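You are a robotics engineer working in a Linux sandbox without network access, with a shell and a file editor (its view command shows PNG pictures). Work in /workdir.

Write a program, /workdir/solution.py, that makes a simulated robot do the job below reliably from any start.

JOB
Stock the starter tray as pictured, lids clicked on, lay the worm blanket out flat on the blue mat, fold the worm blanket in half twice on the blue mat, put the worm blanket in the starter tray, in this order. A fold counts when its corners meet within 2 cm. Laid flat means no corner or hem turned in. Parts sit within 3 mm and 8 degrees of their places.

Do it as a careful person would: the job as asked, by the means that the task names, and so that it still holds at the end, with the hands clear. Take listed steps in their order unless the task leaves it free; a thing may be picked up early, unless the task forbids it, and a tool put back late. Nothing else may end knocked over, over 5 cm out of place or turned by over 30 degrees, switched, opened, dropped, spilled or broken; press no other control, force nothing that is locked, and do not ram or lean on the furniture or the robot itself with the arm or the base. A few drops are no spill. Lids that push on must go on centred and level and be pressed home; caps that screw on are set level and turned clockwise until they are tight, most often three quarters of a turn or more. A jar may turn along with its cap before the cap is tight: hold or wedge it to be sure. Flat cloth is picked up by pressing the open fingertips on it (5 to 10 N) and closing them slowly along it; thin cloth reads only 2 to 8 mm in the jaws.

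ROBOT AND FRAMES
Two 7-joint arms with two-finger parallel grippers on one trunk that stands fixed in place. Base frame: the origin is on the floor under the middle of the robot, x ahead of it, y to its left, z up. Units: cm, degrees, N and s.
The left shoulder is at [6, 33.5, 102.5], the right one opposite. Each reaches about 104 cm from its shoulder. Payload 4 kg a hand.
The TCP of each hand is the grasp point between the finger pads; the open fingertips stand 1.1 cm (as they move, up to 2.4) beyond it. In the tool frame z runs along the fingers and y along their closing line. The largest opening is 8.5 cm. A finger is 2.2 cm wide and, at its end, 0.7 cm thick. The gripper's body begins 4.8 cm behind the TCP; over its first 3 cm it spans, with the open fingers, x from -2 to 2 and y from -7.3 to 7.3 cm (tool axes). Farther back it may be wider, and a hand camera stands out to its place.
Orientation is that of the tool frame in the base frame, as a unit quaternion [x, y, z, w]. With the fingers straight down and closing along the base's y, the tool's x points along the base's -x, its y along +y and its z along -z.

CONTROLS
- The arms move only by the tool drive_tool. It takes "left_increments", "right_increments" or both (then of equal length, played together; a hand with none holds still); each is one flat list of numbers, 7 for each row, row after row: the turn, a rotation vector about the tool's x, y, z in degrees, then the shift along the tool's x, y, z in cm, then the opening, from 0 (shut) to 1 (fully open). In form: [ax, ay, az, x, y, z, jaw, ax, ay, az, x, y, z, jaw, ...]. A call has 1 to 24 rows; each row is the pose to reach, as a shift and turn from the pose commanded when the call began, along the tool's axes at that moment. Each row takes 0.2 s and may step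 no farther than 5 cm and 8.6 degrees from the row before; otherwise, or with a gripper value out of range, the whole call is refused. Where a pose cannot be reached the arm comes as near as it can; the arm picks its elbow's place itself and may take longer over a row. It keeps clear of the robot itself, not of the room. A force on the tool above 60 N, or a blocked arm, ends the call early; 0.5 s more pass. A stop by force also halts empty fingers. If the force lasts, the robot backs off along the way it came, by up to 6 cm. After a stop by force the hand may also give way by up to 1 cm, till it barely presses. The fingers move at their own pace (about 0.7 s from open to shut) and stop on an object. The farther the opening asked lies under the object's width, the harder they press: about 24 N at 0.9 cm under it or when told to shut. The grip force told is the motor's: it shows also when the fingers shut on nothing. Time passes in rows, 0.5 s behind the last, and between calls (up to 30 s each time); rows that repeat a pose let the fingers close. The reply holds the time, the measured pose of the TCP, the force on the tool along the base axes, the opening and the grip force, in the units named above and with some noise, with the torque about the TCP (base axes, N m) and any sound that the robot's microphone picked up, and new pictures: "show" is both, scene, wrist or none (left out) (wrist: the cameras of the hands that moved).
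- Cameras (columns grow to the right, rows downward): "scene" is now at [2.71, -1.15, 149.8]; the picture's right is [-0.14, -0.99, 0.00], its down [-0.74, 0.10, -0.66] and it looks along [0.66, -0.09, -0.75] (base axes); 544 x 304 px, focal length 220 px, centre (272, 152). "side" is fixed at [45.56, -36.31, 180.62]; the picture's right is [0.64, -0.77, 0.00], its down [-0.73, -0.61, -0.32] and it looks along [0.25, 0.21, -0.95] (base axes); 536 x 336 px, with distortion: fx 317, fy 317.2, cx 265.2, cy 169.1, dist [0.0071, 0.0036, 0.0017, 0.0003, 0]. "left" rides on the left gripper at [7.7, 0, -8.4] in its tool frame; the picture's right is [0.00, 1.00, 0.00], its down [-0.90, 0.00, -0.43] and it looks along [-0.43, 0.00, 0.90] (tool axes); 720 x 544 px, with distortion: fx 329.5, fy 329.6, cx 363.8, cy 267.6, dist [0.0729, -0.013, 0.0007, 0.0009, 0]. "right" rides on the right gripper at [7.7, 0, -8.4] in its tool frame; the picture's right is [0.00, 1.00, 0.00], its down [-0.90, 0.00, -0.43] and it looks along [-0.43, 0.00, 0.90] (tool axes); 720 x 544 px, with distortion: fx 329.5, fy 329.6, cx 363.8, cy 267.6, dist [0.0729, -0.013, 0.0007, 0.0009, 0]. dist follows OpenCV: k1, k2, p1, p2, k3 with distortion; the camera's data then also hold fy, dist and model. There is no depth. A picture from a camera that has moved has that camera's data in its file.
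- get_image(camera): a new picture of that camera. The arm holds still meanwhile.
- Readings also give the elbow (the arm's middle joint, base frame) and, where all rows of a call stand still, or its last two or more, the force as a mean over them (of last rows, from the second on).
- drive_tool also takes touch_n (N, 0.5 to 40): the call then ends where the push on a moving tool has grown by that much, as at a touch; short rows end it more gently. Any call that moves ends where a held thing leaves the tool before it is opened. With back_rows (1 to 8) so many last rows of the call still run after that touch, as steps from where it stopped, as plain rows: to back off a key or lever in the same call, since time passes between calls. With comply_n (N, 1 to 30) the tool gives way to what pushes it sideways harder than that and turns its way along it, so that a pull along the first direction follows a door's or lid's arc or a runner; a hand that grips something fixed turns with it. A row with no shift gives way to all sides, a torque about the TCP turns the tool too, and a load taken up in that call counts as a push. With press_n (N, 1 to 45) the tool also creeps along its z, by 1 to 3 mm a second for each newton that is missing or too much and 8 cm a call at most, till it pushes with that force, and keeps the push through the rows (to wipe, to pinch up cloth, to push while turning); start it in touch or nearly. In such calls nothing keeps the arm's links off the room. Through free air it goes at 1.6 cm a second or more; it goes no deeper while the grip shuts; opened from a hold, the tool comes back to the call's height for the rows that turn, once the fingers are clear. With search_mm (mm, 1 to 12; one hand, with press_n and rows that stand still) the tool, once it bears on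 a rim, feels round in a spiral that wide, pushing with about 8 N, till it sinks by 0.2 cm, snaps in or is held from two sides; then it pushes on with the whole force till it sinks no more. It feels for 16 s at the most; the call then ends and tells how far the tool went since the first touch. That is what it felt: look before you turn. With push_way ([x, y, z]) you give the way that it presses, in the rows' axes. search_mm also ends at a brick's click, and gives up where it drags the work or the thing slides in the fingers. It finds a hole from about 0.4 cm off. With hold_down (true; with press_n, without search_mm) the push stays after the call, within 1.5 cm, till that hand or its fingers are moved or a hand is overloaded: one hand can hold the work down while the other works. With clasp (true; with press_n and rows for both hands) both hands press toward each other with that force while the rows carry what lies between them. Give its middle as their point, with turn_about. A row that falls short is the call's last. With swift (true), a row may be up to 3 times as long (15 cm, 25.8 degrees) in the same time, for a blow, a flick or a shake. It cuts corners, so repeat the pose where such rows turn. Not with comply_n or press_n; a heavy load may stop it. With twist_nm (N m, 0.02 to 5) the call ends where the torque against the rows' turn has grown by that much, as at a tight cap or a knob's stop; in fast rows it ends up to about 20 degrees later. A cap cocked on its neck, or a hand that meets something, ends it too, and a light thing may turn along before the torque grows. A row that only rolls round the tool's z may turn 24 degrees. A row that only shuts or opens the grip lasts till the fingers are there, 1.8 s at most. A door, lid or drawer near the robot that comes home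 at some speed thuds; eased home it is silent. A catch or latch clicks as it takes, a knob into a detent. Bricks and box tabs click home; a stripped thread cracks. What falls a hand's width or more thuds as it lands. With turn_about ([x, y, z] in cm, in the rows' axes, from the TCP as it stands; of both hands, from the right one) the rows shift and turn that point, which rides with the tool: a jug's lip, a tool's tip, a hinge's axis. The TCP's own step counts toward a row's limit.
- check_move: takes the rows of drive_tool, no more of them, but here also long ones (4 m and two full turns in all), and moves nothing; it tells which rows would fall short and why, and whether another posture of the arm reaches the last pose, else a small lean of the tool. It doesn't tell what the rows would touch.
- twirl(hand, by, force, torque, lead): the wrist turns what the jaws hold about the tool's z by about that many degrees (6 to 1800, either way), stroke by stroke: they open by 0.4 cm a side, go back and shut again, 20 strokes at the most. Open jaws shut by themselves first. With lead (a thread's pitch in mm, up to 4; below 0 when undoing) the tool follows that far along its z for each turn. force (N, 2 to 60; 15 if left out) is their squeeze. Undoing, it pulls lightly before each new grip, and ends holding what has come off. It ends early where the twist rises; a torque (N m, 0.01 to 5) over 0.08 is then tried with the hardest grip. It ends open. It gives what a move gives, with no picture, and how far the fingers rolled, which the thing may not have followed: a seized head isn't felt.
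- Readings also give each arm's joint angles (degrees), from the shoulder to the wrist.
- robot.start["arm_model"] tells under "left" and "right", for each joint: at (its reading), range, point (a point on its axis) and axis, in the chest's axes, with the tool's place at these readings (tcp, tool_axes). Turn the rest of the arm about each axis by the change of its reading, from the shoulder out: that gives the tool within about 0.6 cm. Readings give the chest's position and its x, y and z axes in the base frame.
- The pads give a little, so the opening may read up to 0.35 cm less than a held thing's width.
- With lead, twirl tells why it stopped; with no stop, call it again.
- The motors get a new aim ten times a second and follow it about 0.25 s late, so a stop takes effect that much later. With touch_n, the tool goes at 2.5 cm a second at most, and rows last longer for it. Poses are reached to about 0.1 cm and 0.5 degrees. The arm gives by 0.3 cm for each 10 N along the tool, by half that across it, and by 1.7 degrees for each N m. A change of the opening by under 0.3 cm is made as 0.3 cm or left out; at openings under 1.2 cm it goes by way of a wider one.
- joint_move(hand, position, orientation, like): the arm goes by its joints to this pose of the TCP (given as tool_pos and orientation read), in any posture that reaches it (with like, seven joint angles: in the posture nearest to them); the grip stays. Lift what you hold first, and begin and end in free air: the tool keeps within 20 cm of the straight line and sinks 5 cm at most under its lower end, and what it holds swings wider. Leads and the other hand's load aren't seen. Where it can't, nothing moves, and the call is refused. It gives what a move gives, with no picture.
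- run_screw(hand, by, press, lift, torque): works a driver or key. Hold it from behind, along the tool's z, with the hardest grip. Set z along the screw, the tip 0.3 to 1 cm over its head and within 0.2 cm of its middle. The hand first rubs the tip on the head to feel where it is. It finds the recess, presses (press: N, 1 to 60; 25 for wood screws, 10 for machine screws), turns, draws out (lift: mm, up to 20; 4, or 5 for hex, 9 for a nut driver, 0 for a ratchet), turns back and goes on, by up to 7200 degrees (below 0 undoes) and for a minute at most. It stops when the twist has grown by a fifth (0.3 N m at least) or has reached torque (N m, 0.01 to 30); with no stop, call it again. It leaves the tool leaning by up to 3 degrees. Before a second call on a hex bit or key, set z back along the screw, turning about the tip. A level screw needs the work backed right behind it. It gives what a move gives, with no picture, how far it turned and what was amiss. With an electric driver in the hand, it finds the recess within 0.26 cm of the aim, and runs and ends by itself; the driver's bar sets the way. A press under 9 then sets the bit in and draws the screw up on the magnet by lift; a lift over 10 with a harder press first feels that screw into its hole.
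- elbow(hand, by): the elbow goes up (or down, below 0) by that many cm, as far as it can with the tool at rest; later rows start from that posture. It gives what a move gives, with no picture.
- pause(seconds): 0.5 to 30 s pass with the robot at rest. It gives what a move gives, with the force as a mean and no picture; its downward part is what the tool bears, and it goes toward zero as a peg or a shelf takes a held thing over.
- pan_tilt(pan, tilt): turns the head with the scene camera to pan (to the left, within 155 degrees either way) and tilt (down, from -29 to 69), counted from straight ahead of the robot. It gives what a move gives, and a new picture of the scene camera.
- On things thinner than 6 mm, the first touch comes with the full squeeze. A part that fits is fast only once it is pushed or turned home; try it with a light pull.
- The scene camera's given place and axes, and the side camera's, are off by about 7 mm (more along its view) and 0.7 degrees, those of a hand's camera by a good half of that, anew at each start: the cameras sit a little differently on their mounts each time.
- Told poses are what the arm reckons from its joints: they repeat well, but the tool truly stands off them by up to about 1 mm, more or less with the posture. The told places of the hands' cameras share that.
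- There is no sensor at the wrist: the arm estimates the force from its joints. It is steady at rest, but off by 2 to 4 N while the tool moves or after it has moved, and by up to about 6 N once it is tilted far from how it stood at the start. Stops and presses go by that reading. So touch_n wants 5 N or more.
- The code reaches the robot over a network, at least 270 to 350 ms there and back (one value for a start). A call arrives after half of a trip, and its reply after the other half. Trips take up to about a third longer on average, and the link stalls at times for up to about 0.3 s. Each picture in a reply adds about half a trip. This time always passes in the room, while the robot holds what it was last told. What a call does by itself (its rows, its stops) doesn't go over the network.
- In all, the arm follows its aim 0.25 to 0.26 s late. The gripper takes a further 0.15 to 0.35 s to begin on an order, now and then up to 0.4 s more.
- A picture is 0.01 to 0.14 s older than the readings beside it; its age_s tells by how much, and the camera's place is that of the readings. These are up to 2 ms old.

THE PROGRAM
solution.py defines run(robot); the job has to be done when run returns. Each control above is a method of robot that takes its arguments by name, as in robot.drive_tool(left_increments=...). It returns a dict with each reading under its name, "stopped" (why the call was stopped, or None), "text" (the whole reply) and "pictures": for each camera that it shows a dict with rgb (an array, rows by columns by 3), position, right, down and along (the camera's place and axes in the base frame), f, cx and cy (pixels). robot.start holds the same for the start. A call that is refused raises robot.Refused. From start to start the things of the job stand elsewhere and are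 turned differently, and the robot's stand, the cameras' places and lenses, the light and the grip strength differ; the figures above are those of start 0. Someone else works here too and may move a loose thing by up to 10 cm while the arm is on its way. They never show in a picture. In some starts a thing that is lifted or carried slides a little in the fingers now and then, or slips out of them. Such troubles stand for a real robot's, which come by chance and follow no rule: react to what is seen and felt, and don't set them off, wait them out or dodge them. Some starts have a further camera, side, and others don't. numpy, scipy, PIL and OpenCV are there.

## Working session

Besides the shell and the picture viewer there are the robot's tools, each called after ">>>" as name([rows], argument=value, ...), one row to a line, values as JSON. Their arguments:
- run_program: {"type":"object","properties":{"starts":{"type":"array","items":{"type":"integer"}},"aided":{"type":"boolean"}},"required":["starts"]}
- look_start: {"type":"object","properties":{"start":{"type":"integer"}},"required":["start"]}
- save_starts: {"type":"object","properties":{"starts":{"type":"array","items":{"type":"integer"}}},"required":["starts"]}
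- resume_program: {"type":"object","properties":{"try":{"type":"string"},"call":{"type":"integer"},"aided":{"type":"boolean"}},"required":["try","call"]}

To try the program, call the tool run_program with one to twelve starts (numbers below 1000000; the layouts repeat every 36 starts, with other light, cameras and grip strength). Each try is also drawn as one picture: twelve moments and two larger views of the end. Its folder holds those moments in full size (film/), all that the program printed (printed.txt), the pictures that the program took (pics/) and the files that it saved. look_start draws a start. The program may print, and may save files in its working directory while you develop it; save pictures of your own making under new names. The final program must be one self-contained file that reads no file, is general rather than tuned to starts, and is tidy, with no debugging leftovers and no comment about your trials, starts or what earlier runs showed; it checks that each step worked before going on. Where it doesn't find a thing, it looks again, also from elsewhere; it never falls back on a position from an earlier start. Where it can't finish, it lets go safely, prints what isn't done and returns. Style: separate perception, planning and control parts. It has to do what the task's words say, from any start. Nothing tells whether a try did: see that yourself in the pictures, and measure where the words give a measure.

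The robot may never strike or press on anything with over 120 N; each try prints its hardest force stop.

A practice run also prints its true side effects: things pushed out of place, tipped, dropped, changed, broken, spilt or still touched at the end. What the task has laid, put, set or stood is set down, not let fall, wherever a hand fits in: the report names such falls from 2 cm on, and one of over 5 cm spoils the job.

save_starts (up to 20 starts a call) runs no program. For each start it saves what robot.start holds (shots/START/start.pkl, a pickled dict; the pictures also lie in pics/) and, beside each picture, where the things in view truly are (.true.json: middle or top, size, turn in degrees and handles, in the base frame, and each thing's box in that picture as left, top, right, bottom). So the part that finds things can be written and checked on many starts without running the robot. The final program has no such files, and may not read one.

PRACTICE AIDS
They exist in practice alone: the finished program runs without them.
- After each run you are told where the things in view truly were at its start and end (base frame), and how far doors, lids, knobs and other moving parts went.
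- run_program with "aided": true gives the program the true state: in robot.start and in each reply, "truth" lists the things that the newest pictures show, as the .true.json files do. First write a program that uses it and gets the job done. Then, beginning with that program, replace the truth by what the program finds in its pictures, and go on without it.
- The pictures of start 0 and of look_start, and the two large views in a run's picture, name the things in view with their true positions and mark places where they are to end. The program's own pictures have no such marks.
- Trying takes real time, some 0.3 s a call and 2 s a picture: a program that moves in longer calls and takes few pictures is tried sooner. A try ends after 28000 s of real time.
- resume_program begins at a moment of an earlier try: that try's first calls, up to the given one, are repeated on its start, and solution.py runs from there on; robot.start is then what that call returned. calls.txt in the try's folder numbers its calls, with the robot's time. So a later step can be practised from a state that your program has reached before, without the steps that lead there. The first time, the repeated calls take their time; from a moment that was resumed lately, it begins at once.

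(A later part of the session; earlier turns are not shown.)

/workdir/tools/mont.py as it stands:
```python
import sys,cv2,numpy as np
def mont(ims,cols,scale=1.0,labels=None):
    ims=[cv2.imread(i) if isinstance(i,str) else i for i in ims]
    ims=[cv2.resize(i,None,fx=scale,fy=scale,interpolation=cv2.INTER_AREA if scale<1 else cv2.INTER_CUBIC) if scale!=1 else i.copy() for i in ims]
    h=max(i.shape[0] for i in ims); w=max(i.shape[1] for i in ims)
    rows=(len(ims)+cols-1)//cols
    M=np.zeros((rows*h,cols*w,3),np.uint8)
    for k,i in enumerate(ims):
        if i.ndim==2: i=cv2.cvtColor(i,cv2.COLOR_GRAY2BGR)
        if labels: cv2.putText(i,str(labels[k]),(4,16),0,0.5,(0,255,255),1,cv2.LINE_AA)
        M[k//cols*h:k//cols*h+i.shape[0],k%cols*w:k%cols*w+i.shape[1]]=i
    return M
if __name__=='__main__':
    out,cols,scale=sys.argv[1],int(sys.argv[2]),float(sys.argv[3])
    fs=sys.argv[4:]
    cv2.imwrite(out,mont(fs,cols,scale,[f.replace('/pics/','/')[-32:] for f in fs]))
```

>>> run_program(starts=[0,1,2,3,5,6,8,9], aided=true)

```text
start 0: the program ran to its end; ended at 80 s after 26 calls; force stops 0; side effects: none; picture: runs/007_start0/film.png
truly, at the start (base frame, cm): green feed jar middle [62.9, -15.8, 76.7], turned -85.0 degrees; blue grit jar middle [63.0, -23.9, 76.7], turned -110.0 degrees; red lime jar middle [62.4, -34.8, 76.7], turned -53.0 degrees; worm tea bottle middle [55.7, -34.5, 78.2], turned 18.0 degrees; green jar lid middle [56.0, -26.8, 74.7], turned -94.0 degrees; blue jar lid middle [58.3, -41.3, 74.7], turned -87.0 degrees; red jar lid middle [56.0, -19.4, 74.7], turned -64.0 degrees; yellow bottle cap middle [57.1, -13.7, 74.8], turned -80.0 degrees; worm blanket middle [67.0, 6.8, 76.3], its own corners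 [[65.1, 10.3, 74.3], [60.9, -3.6, 75.1], [66.4, 13.2, 79.0], [67.2, 19.8, 74.3]], 23% lying open; blue mat top [71.5, 9.5, 74.2], turned -90.0 degrees; starter tray top [78.0, -26.3, 74.4], turned -90.0 degrees; red bug viewer middle [57.5, 36.0, 76.0], turned -90.0 degrees; yellow bug viewer middle [57.5, 44.5, 76.0], turned -90.0 degrees; green t-shirt middle [76.2, 41.9, 76.6], its own corners (two of the hem, then the upper outer ends) [[78.0, 41.1, 74.1], [74.6, 47.0, 74.1], [72.4, 50.6, 74.5], [82.8, 34.6, 74.1]], the middle of its top edge [76.2, 53.4, 74.1], 23% lying open; starter tray middle [78.0, -29.5, 75.5], turned -90.0 degrees
truly, at the end (base frame, cm): green feed jar middle [62.9, -15.8, 76.7], turned -85.0 degrees; blue grit jar middle [63.0, -23.9, 76.7], turned -110.0 degrees; red lime jar middle [62.4, -34.8, 76.7], turned -53.0 degrees; worm tea bottle middle [55.7, -34.5, 78.2], turned 18.0 degrees; green jar lid middle [56.0, -26.8, 74.7], turned -94.0 degrees; blue jar lid middle [58.3, -41.3, 74.7], turned -87.0 degrees; red jar lid middle [56.0, -19.4, 74.7], turned -64.0 degrees; yellow bottle cap middle [57.1, -13.7, 74.8], turned -80.0 degrees; worm blanket middle [72.0, 10.1, 75.1], its own corners [[56.1, 14.9, 75.1], [77.5, -9.9, 75.7], [59.5, 4.2, 74.5], [76.6, 28.4, 74.6]], 48% lying open; blue mat top [71.5, 9.5, 74.2], turned -90.0 degrees; starter tray top [78.0, -26.3, 74.4], turned -90.0 degrees; starter tray middle [78.0, -29.5, 75.5], turned -90.0 degrees; red bug viewer middle [57.5, 36.0, 76.0], turned -90.0 degrees

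start 1: the program ran to its end; ended at 117 s after 38 calls; force stops 0; side effects: none; picture: runs/007_start1/film.png
truly, at the start (base frame, cm): green feed jar middle [56.2, -21.9, 76.7], turned 167.0 degrees; blue grit jar middle [62.6, -31.5, 76.7], turned -56.0 degrees; red lime jar middle [53.0, -36.0, 76.7], turned 114.0 degrees; worm tea bottle middle [59.9, -38.9, 78.2], turned -172.0 degrees; green jar lid middle [54.7, -29.5, 74.7], turned -78.0 degrees; blue jar lid middle [54.6, -45.9, 74.7], turned 143.0 degrees; red jar lid middle [62.3, -16.9, 74.7], turned -1.0 degrees; yellow bottle cap middle [54.4, -16.1, 74.8], turned 33.0 degrees; worm blanket middle [73.8, 14.2, 76.2], its own corners [[71.5, 17.3, 74.3], [68.8, 3.6, 76.8], [74.2, 19.9, 77.4], [75.2, 27.4, 74.3]], 25% lying open; blue mat top [71.5, 9.5, 74.2], turned -90.0 degrees; starter tray top [78.0, -26.3, 74.4], turned -90.0 degrees; starter tray middle [78.0, -29.5, 75.5], turned -90.0 degrees; red bug viewer middle [57.5, 36.0, 76.0], turned -90.0 degrees
truly, at the end (base frame, cm): green feed jar middle [56.2, -21.9, 76.7], turned 167.0 degrees; blue grit jar middle [62.6, -31.5, 76.7], turned -56.0 degrees; red lime jar middle [53.0, -36.0, 76.7], turned 114.0 degrees; worm tea bottle middle [59.9, -38.9, 78.2], turned -172.0 degrees; green jar lid middle [54.7, -29.5, 74.7], turned -78.0 degrees; blue jar lid middle [54.6, -45.9, 74.7], turned 143.0 degrees; red jar lid middle [62.3, -16.9, 74.7], turned -1.0 degrees; yellow bottle cap middle [54.4, -16.1, 74.8], turned 33.0 degrees; worm blanket middle [71.3, 9.6, 75.2], its own corners [[57.5, 16.8, 74.8], [78.4, -10.8, 74.4], [57.4, 2.6, 74.3], [77.5, 30.1, 75.4]], 51% lying open; blue mat top [71.5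, 9.5, 74.2], turned -90.0 degrees; starter tray top [78.0, -26.3, 74.4], turned -90.0 degrees; starter tray middle [78.0, -29.5, 75.5], turned -90.0 degrees; red bug viewer middle [57.5, 36.0, 76.0], turned -90.0 degrees

start 2: the program ran to its end; ended at 79 s after 25 calls; force stops 0; side effects: none; picture: runs/007_start2/film.png
truly, at the start (base frame, cm): green feed jar middle [62.5, -16.5, 76.7], turned -84.0 degrees; blue grit jar middle [61.1, -29.1, 76.7], turned -111.0 degrees; red lime jar middle [61.3, -35.8, 76.7], turned -116.0 degrees; worm tea bottle middle [60.8, -43.6, 78.2], turned -37.0 degrees; green jar lid middle [54.6, -27.0, 74.7], turned 87.0 degrees; blue jar lid middle [53.8, -37.4, 74.7], turned 82.0 degrees; red jar lid middle [55.7, -20.3, 74.7], turned -159.0 degrees; yellow bottle cap middle [51.6, -10.4, 74.8], turned -30.0 degrees; worm blanket middle [70.2, 10.4, 76.2], its own corners [[70.4, 14.2, 74.3], [62.2, 1.4, 75.8], [74.7, 15.4, 77.3], [77.6, 21.6, 74.3]], 23% lying open; blue mat top [71.5, 9.5, 74.2], turned -90.0 degrees; starter tray top [78.0, -26.3, 74.4], turned -90.0 degrees; red bug viewer middle [57.5, 36.0, 76.0], turned -90.0 degrees; starter tray middle [78.0, -29.5, 75.5], turned -90.0 degrees; yellow bug viewer middle [57.5, 44.5, 76.0], turned -90.0 degrees; green t-shirt middle [76.2, 41.9, 76.6], its own corners (two of the hem, then the upper outer ends) [[78.0, 41.1, 74.1], [74.6, 47.0, 74.1], [72.4, 50.6, 74.5], [82.8, 34.6, 74.1]], the middle of its top edge [76.2, 53.4, 74.1], 23% lying open
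truly, at the end (base frame, cm): green feed jar middle [62.5, -16.5, 76.7], turned -84.0 degrees; blue grit jar middle [61.1, -29.1, 76.7], turned -111.0 degrees; red lime jar middle [61.3, -35.8, 76.7], turned -116.0 degrees; worm tea bottle middle [60.8, -43.6, 78.2], turned -37.0 degrees; green jar lid middle [54.6, -27.0, 74.7], turned 87.0 degrees; blue jar lid middle [53.8, -37.4, 74.7], turned 82.0 degrees; red jar lid middle [55.7, -20.3, 74.7], turned -159.0 degrees; yellow bottle cap middle [51.6, -10.4, 74.8], turned -30.0 degrees; worm blanket middle [72.1, 11.6, 74.9], its own corners [[56.9, 19.4, 74.6], [76.4, -9.3, 74.4], [65.1, 4.1, 74.3], [77.5, 27.7, 74.3]], 53% lying open; blue mat top [71.5, 9.5, 74.2], turned -90.0 degrees; starter tray top [78.0, -26.3, 74.4], turned -90.0 degrees; starter tray middle [78.0, -29.5, 75.5], turned -90.0 degrees; red bug viewer middle [57.5, 36.0, 76.0], turned -90.0 degrees

start 3: the program ran to its end; ended at 149 s after 50 calls; force stops 0; side effects: none; picture: runs/007_start3/film.png
truly, at the start (base frame, cm): green feed jar middle [63.0, -21.7, 76.7], turned -83.0 degrees; blue grit jar middle [62.4, -29.8, 76.7], turned -148.0 degrees; red lime jar middle [61.0, -38.6, 76.7], turned -44.0 degrees; worm tea bottle middle [59.6, -46.3, 78.2], turned -117.0 degrees; green jar lid middle [55.5, -30.8, 74.7], turned -100.0 degrees; blue jar lid middle [54.8, -37.8, 74.7], turned -176.0 degrees; red jar lid middle [55.0, -17.9, 74.7], turned -80.0 degrees; yellow bottle cap middle [52.2, -12.2, 74.8], turned 44.0 degrees; worm blanket middle [70.3, 7.3, 76.4], its own corners [[70.7, 11.7, 74.4], [61.2, -0.3, 74.5], [76.3, 12.4, 77.2], [79.4, 17.7, 74.3]], 23% lying open; blue mat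 top [71.5, 9.5, 74.2], turned -90.0 degrees; starter tray top [78.0, -26.3, 74.4], turned -90.0 degrees; red bug viewer middle [57.5, 36.0, 76.0], turned -90.0 degrees
truly, at the end (base frame, cm): green feed jar middle [63.0, -21.7, 76.7], turned -83.0 degrees; blue grit jar middle [62.4, -29.8, 76.7], turned -148.0 degrees; red lime jar middle [61.0, -38.6, 76.7], turned -44.0 degrees; worm tea bottle middle [59.6, -46.3, 78.2], turned -117.0 degrees; green jar lid middle [55.5, -30.8, 74.7], turned -100.0 degrees; blue jar lid middle [54.8, -37.8, 74.7], turned -176.0 degrees; red jar lid middle [55.0, -17.9, 74.7], turned -80.0 degrees; yellow bottle cap middle [52.2, -12.2, 74.8], turned 44.0 degrees; worm blanket middle [72.3, 9.3, 75.1], its own corners [[60.3, 16.6, 74.9], [79.3, -10.5, 74.3], [61.7, 1.6, 74.3], [79.2, 30.0, 74.3]], 50% lying open; blue mat top [71.5, 9.5, 74.2], turned -90.0 degrees; starter tray top [78.0, -26.3, 74.4], turned -90.0 degrees; starter tray middle [78.0, -29.5, 75.5], turned -90.0 degrees; red bug viewer middle [57.5, 36.0, 76.0], turned -90.0 degrees

start 5: the program ran to its end; ended at 116 s after 38 calls; force stops 0; side effects: none; picture: runs/007_start5/film.png
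truly, at the start (base frame, cm): green feed jar middle [63.0, -18.2, 76.7], turned -120.0 degrees; blue grit jar middle [63.9, -26.7, 76.7], turned -91.0 degrees; red lime jar middle [59.2, -34.1, 76.7], turned -101.0 degrees; worm tea bottle middle [62.4, -42.0, 78.2], turned 149.0 degrees; green jar lid middle [54.8, -27.6, 74.7], turned 39.0 degrees; blue jar lid middle [54.6, -42.8, 74.7], turned -114.0 degrees; red jar lid middle [55.1, -20.7, 74.7], turned -87.0 degrees; yellow bottle cap middle [51.9, -8.2, 74.8], turned 26.0 degrees; worm blanket middle [75.8, 4.3, 76.2], its own corners [[76.3, 8.3, 74.3], [65.9, -3.1, 74.5], [74.9, 6.1, 79.2], [85.8, 14.8, 74.3]], 23% lying open; blue mat top [71.5, 9.5, 74.2], turned -90.0 degrees; starter tray top [78.0, -26.3, 74.4], turned -90.0 degrees; starter tray middle [78.0, -29.5, 75.5], turned -90.0 degrees; red bug viewer middle [57.5, 36.0, 76.0], turned -90.0 degrees; yellow bug viewer middle [57.5, 44.5, 76.0], turned -90.0 degrees
truly, at the end (base frame, cm): green feed jar middle [63.0, -18.2, 76.7], turned -120.0 degrees; blue grit jar middle [63.9, -26.7, 76.7], turned -91.0 degrees; red lime jar middle [59.2, -34.1, 76.7], turned -101.0 degrees; worm tea bottle middle [62.4, -42.0, 78.2], turned 149.0 degrees; green jar lid middle [54.8, -27.6, 74.7], turned 39.0 degrees; blue jar lid middle [54.6, -42.8, 74.7], turned -114.0 degrees; red jar lid middle [55.1, -20.7, 74.7], turned -87.0 degrees; yellow bottle cap middle [51.9, -8.2, 74.8], turned 26.0 degrees; worm blanket middle [71.7, 8.3, 75.0], its own corners [[57.2, 15.6, 75.1], [79.9, -10.7, 76.1], [58.3, 0.5, 74.5], [76.9, 30.1, 75.7]], 55% lying open; blue mat top [71.5, 9.5, 74.2], turned -90.0 degrees; starter tray top [78.0, -26.3, 74.4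], turned -90.0 degrees; starter tray middle [78.0, -29.5, 75.5], turned -90.0 degrees; red bug viewer middle [57.5, 36.0, 76.0], turned -90.0 degrees

start 6: the program ran to its end; ended at 144 s after 49 calls; force stops 0; side effects: none; picture: runs/007_start6/film.png
truly, at the start (base frame, cm): green feed jar middle [62.9, -19.2, 76.7], turned -175.0 degrees; blue grit jar middle [62.0, -26.2, 76.7], turned -94.0 degrees; red lime jar middle [62.8, -37.0, 76.7], turned -96.0 degrees; worm tea bottle middle [55.0, -36.7, 78.2], turned -155.0 degrees; green jar lid middle [55.6, -28.7, 74.7], turned -174.0 degrees; blue jar lid middle [61.3, -43.8, 74.7], turned 157.0 degrees; red jar lid middle [55.0, -19.0, 74.7], turned -75.0 degrees; yellow bottle cap middle [54.1, -13.1, 74.8], turned -90.0 degrees; worm blanket middle [67.9, 9.2, 76.1], its own corners [[66.6, 12.9, 74.3], [64.6, -2.0, 74.3], [63.5, 12.7, 78.4], [71.4, 23.0, 74.3]], 23% lying open; blue mat top [71.5, 9.5, 74.2], turned -90.0 degrees; starter tray top [78.0, -26.3, 74.4], turned -90.0 degrees; red bug viewer middle [57.5, 36.0, 76.0], turned -90.0 degrees
truly, at the end (base frame, cm): green feed jar middle [62.9, -19.2, 76.7], turned -175.0 degrees; blue grit jar middle [62.0, -26.2, 76.7], turned -94.0 degrees; red lime jar middle [62.8, -37.0, 76.7], turned -96.0 degrees; worm tea bottle middle [55.0, -36.7, 78.2], turned -155.0 degrees; green jar lid middle [55.6, -28.7, 74.7], turned -174.0 degrees; blue jar lid middle [61.3, -43.8, 74.7], turned 157.0 degrees; red jar lid middle [55.0, -19.0, 74.7], turned -75.0 degrees; yellow bottle cap middle [54.1, -13.1, 74.8], turned -90.0 degrees; worm blanket middle [72.3, 8.4, 75.1], its own corners [[57.8, 15.7, 75.2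], [77.3, -11.8, 74.3], [61.0, 1.0, 74.8], [79.8, 29.0, 74.3]], 51% lying open; blue mat top [71.5, 9.5, 74.2], turned -90.0 degrees; starter tray top [78.0, -26.3, 74.4], turned -90.0 degrees; starter tray middle [78.0, -29.5, 75.5], turned -90.0 degrees; red bug viewer middle [57.5, 36.0, 76.0], turned -90.0 degrees

start 8: the program ran to its end; ended at 115 s after 37 calls; force stops 0; side effects: none; picture: runs/007_start8/film.png
truly, at the start (base frame, cm): green feed jar middle [62.5, -38.2, 76.7], turned -13.0 degrees; blue grit jar middle [61.5, -21.0, 76.7], turned 179.0 degrees; red lime jar middle [62.2, -27.9, 76.7], turned -83.0 degrees; worm tea bottle middle [56.2, -42.9, 78.2], turned 32.0 degrees; green jar lid middle [55.9, -27.6, 74.7], turned -90.0 degrees; blue jar lid middle [54.6, -35.2, 74.7], turned -82.0 degrees; red jar lid middle [55.5, -19.4, 74.7], turned 8.0 degrees; yellow bottle cap middle [61.8, -15.5, 74.8], turned -74.0 degrees; worm blanket middle [69.1, 6.5, 76.6], its own corners [[67.1, 10.7, 75.2], [64.0, -2.0, 76.5], [71.3, 10.5, 77.5], [68.9, 20.2, 74.5]], 20% lying open; blue mat top [71.5, 9.5, 74.2], turned -90.0 degrees; starter tray top [78.0, -26.3, 74.4], turned -90.0 degrees; starter tray middle [78.0, -29.5, 75.5], turned -90.0 degrees; red bug viewer middle [57.5, 36.0, 76.0], turned -90.0 degrees
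truly, at the end (base frame, cm): green feed jar middle [62.5, -38.2, 76.7], turned -13.0 degrees; blue grit jar middle [61.5, -21.0, 76.7], turned 179.0 degrees; red lime jar middle [62.2, -27.9, 76.7], turned -83.0 degrees; worm tea bottle middle [56.2, -42.9, 78.2], turned 32.0 degrees; green jar lid middle [55.9, -27.6, 74.7], turned -90.0 degrees; blue jar lid middle [54.6, -35.2, 74.7], turned -82.0 degrees; red jar lid middle [55.5, -19.4, 74.7], turned 8.0 degrees; yellow bottle cap middle [61.8, -15.5, 74.8], turned -74.0 degrees; worm blanket middle [71.8, 7.5, 74.8], its own corners [[59.9, 10.4, 74.9], [73.3, -5.7, 74.4], [57.4, 3.8, 74.3], [78.1, 28.7, 75.0]], 53% lying open; blue mat top [71.5, 9.5, 74.2], turned -90.0 degrees; starter tray top [78.0, -26.3, 74.4], turned -90.0 degrees; starter tray middle [78.0, -29.5, 75.5], turned -90.0 degrees; red bug viewer middle [57.5, 36.0, 76.0], turned -90.0 degrees

start 9: the program ran to its end; ended at 119 s after 38 calls; force stops 0; side effects: none; picture: runs/007_start9/film.png
truly, at the start (base frame, cm): green feed jar middle [61.7, -16.5, 76.7], turned -93.0 degrees; blue grit jar middle [61.6, -31.9, 76.7], turned 113.0 degrees; red lime jar middle [60.4, -38.4, 76.7], turned 156.0 degrees; worm tea bottle middle [56.0, -45.2, 78.2], turned 107.0 degrees; green jar lid middle [63.3, -22.9, 74.7], turned -20.0 degrees; blue jar lid middle [53.7, -35.3, 74.7], turned -52.0 degrees; red jar lid middle [55.9, -22.7, 74.7], turned 101.0 degrees; yellow bottle cap middle [56.3, -16.4, 74.8], turned -113.0 degrees; worm blanket middle [69.5, 8.7, 76.3], its own corners [[68.1, 12.4, 74.3], [64.3, -2.2, 74.3], [66.4, 12.8, 80.0], [72.6, 20.5, 74.3]], 23% lying open; blue mat top [71.5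, 9.5, 74.2], turned -90.0 degrees; starter tray top [78.0, -26.3, 74.4], turned -90.0 degrees; red bug viewer middle [57.5, 36.0, 76.0], turned -90.0 degrees
truly, at the end (base frame, cm): green feed jar middle [61.7, -16.5, 76.7], turned -93.0 degrees; blue grit jar middle [61.6, -31.9, 76.7], turned 113.0 degrees; red lime jar middle [60.4, -38.4, 76.7], turned 156.0 degrees; worm tea bottle middle [56.0, -45.2, 78.2], turned 107.0 degrees; green jar lid middle [63.3, -22.9, 74.7], turned -20.0 degrees; blue jar lid middle [53.7, -35.3, 74.7], turned -52.0 degrees; red jar lid middle [55.9, -22.7, 74.7], turned 101.0 degrees; yellow bottle cap middle [56.3, -16.4, 74.8], turned -113.0 degrees; worm blanket middle [73.8, 11.6, 75.2], its own corners [[64.7, 20.8, 75.3], [75.2, -9.2, 74.3], [58.8, 4.4, 75.3], [77.9, 30.1, 74.3]], 50% lying open; blue mat top [71.5, 9.5, 74.2], turned -90.0 degrees; starter tray top [78.0, -26.3, 74.4], turned -90.0 degrees; starter tray middle [78.0, -29.5, 75.5], turned -90.0 degrees; red bug viewer middle [57.5, 36.0, 76.0], turned -90.0 degrees
```

```bash
cd /workdir; cut -c1-170 runs/007_start1/log.txt | grep -v stopped; for s in 0 2 3 5 6 8 9; do echo $s $(grep -E 'length|SHORT|held' runs/007_start$s/log.txt | cut -c1-30); grep 'TRUE hang' runs/007_start$s/log.txt; done; python3 tools/mont.py v/a.png 4 0.66 $(for s in 0 1 2 3 5 6 8 9; do ls runs/007_start$s/pics/*.png | tail -n 1; done)
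```

```text
  TRUE  [[71.5, 17.3, 74.3], [68.8, 3.6, 76.8], [74.2, 19.9, 77.4], [75.2, 27.4, 74.3]] open 0.25 top 79.9 dist [14.2 17.2  8.2 10.8  4.9 24.8]
PIC 1 left heap [[71.5, 17.3, 74.3], [68.8, 3.6, 76.8], [74.2, 19.9, 77.4], [75.2, 27.4, 74.3]]
touch t 26/59 right tip [73.97  4.8  74.69] F [-1.5 -1.6  3.2] w 6.01 g 0.1 q [27 61 -4 68  9 21 -6]
pinch t 33/107 right tip [73.89  4.9  74.99] F [-3.4  0.   6.4] w 0.26 g 17.7 q [27 60 -4 69  9 21 -6]
eased t 35/117 right tip [73.87  4.81 75.01] F [-1.8  1.1  2.7] w 0.26 g 17.5 q [27 60 -4 68  9 22 -6]
high t 40/151 right tip [ 63.99  22.94 116.26] F [-2.8  0.   0.1] w 0.26 g 17.1 q [ 38  45 -14  29   7  67   5]
  TRUE  [[64.9, 23.3, 90.2], [59.7, 19.7, 114.7], [69.3, 25.7, 100.3], [64.5, 27.7, 86.5]] open 0.1 top 118.2 dist [25.3 18.3 14.7  5.8 11.3 29.7]
laid t 46/202 right tip [64.08 -9.96 76.16] F [-2.6  0.7  0.6] w 0.26 g 17.4 q [ -8  61 -35  74   8  46  75]
  TRUE  [[60.4, 13.6, 74.9], [65.6, -15.1, 76.2], [65.8, 6.8, 74.6], [60.6, 19.2, 74.5]] open 0.32 top 79.0 dist [29.2 22.  13.4  5.6  8.7 34.7]
PIC 2 left strip [[60.4, 13.6, 74.9], [65.6, -15.2, 76.2], [65.8, 6.8, 74.6], [60.6, 19.2, 74.5]]
length 29.000556219989758
tail [60.9 18.8] heading -96.2486880991731
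touch t 60/263 left tip [60.67 16.3  73.98] F [0.1 2.3 1.2] w 6.04 g 0.1 q [ -8  58 -31  80  15  46  77]
pinch t 68/309 left tip [60.65 16.33 74.48] F [-2.1  2.   7. ] w 0.26 g 10.7 q [ -8  57 -31  80  15  47  77]
eased t 69/317 left tip [60.65 16.33 74.49] F [0.3 1.1 1. ] w 0.26 g 10.6 q [ -8  57 -31  80  15  47  77]
high t 74/349 left tip [ 64.1   -3.93 116.13] F [-0.8  0.6 -2.3] w 0.26 g 10.3 q [  9  27 -28  63  -1  55  20]
  TRUE  [[65.4, -5.9, 94.4], [60.9, -10.0, 77.5], [64.6, 0.2, 85.6], [62.0, -2.4, 115.9]] open 0.15 top 118.1 dist [18.  13.5 30.5 22.  10.7 39.2]
laid t 80/380 left tip [63.8  28.94 76.22] F [ 1.1  0.5 -1.9] w 0.26 g 10.8 q [-28  62 -38  74   9  55  91]
  TRUE  [[66.5, 9.8, 75.1], [67.0, -10.0, 74.6], [67.6, -0.2, 74.3], [63.2, 31.5, 76.6]] open 0.4 top 78.4 dist [19.8  9.8 32.1 22.  10.1 41.7]
PIC 3 right strip [[66.5, 9.8, 75.1], [67.0, -10.0, 74.6], [67.6, -0.2, 74.3], [63.2, 31.5, 76.6]]
length 38.09975800864926
tail [66.8 -9. ] heading 72.84299474410922
touch t 88/433 right tip [67.58 -6.63 74.06] F [-2.7 -0.3  2.9] w 5.97 g 0.4 q [  4  63 -30  65  19  48  44]
pinch t 96/473 right tip [67.41 -6.43 74.52] F [-4.7  1.5  7.6] w 0.33 g 9.5 q [  4  62 -30  66  19  48  45]
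eased t 97/480 right tip [67.47 -6.53 74.55] F [-3.1  2.8  3.1] w 0.33 g 9.6 q [  4  62 -30  66  19  48  45]
  TRUE diag [[66.5, 9.8, 75.1], [66.6, -9.4, 74.5], [67.5, -0.3, 74.3], [63.2, 31.5, 76.6]] open 0.37 top 78.4 dist [19.2  9.1 32.2 22.  10.2 41.1]
D 35.714726978181865
  TRUE hang [[60.7, 17.0, 79.7], [60.0, -11.2, 99.7], [61.3, 3.0, 80.1], [59.4, 29.8, 100.6]] open 0.24 top 102.4 dist [34.6 24.2 33.8 24.5 14.  41. ]
 t 101/506 left tip [ 60.    27.24 100.22] F [-0.6  0.1 -1.6] w 0.26 g 10.7 q [-30  41 -44  67   2  79  84]
 t 101/506 right tip [ 60.09  -8.35 100.16] F [-1.5  1.2  2.2] w 0.33 g 9.5 q [-11  43 -48  65   9  72  63]
PIC 4 scene diag [[60.3, 17.0, 79.6], [60.0, -11.2, 99.7], [60.7, 2.9, 80.0], [59.3, 29.8, 100.6]]
  TRUE laid [[57.5, 16.9, 74.8], [77.0, -11.0, 75.8], [57.5, 2.6, 74.3], [76.4, 29.8, 76.6]] open 0.48 top 78.8 dist [34.1 23.8 33.2 23.  14.3 40.8]
 t 106/535 left tip [77.04 27.25 76.23] F [-0.1 -0.8 -1.9] w 0.26 g 10.7 q [-13  78 -35  26   9  80  92]
 t 106/535 right tip [77.01 -8.1  76.25] F [-1.1  0.6  0.1] w 0.33 g 9.5 q [  2  80 -40  23  15  76  78]
PIC 5 left triangle [[57.5, 16.8, 74.8], [78.4, -10.8, 74.4], [57.4, 2.6, 74.3], [77.5, 30.1, 75.4]]
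  TRUE  [[57.5, 16.8, 74.8], [78.4, -10.8, 74.4], [57.4, 2.6, 74.3], [77.5, 30.1, 75.4]] open 0.51 top 78.1 dist [34.6 24.9 34.1 24.  14.2 40.9]
0 length 36.81509083396941 SHORT right 9.8273688111686
  TRUE hang [[57.4, 14.0, 80.5], [60.1, -10.3, 101.3], [60.9, 4.6, 81.3], [59.3, 28.4, 98.5]] open 0.18 top 102.8 dist [32.1 25.  29.4 23.1 10.1 38.8]
2 length 35.34656424438467
  TRUE hang [[59.1, 19.6, 80.2], [60.1, -8.9, 98.3], [63.6, 3.9, 82.2], [61.7, 26.7, 96.5]] open 0.19 top 101.8 dist [33.8 20.9 27.  18.  16.5 35.7]
3 length 28.388126566486157 length 34.263771404680455 length 36.29035908161457
  TRUE hang [[59.0, 16.6, 82.2], [59.9, -10.5, 100.8], [63.1, 1.7, 81.6], [60.7, 29.8, 100.5]] open 0.17 top 103.2 dist [32.9 23.  33.9 22.6 15.5 40.3]
5 length 30.341865523324795 length 39.173440553459116
  TRUE hang [[59.8, 15.7, 79.6], [59.9, -9.7, 102.0], [61.6, 0.5, 80.3], [60.0, 29.1, 102.0]] open 0.24 top 102.5 dist [33.9 24.  35.9 26.1 15.3 38.8]
6 length 32.898901615903206 length 34.865088064496184 length 37.00330011337225
  TRUE hang [[59.7, 15.4, 80.7], [59.1, -11.0, 100.1], [60.3, 0.6, 82.5], [60.0, 29.5, 101.7]] open 0.18 top 103.5 dist [32.8 21.1 34.7 25.3 14.9 40.5]
8 length 34.193983758230495 length 36.51854518718637
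  TRUE hang [[57.1, 9.7, 83.7], [62.3, -7.3, 95.5], [60.9, 3.6, 78.7], [59.9, 28.8, 101.6]] open 0.17 top 102.7 dist [21.3 20.1 34.1 26.3  8.8 36.7]
9 length 25.58617157991248 length 35.651704476512336
  TRUE hang [[59.8, 19.9, 85.7], [60.0, -11.4, 102.3], [61.4, 4.5, 80.5], [60.7, 29.8, 100.8]] open 0.17 top 103.7 dist [35.4 27.  32.4 18.1 16.3 41.2]
```

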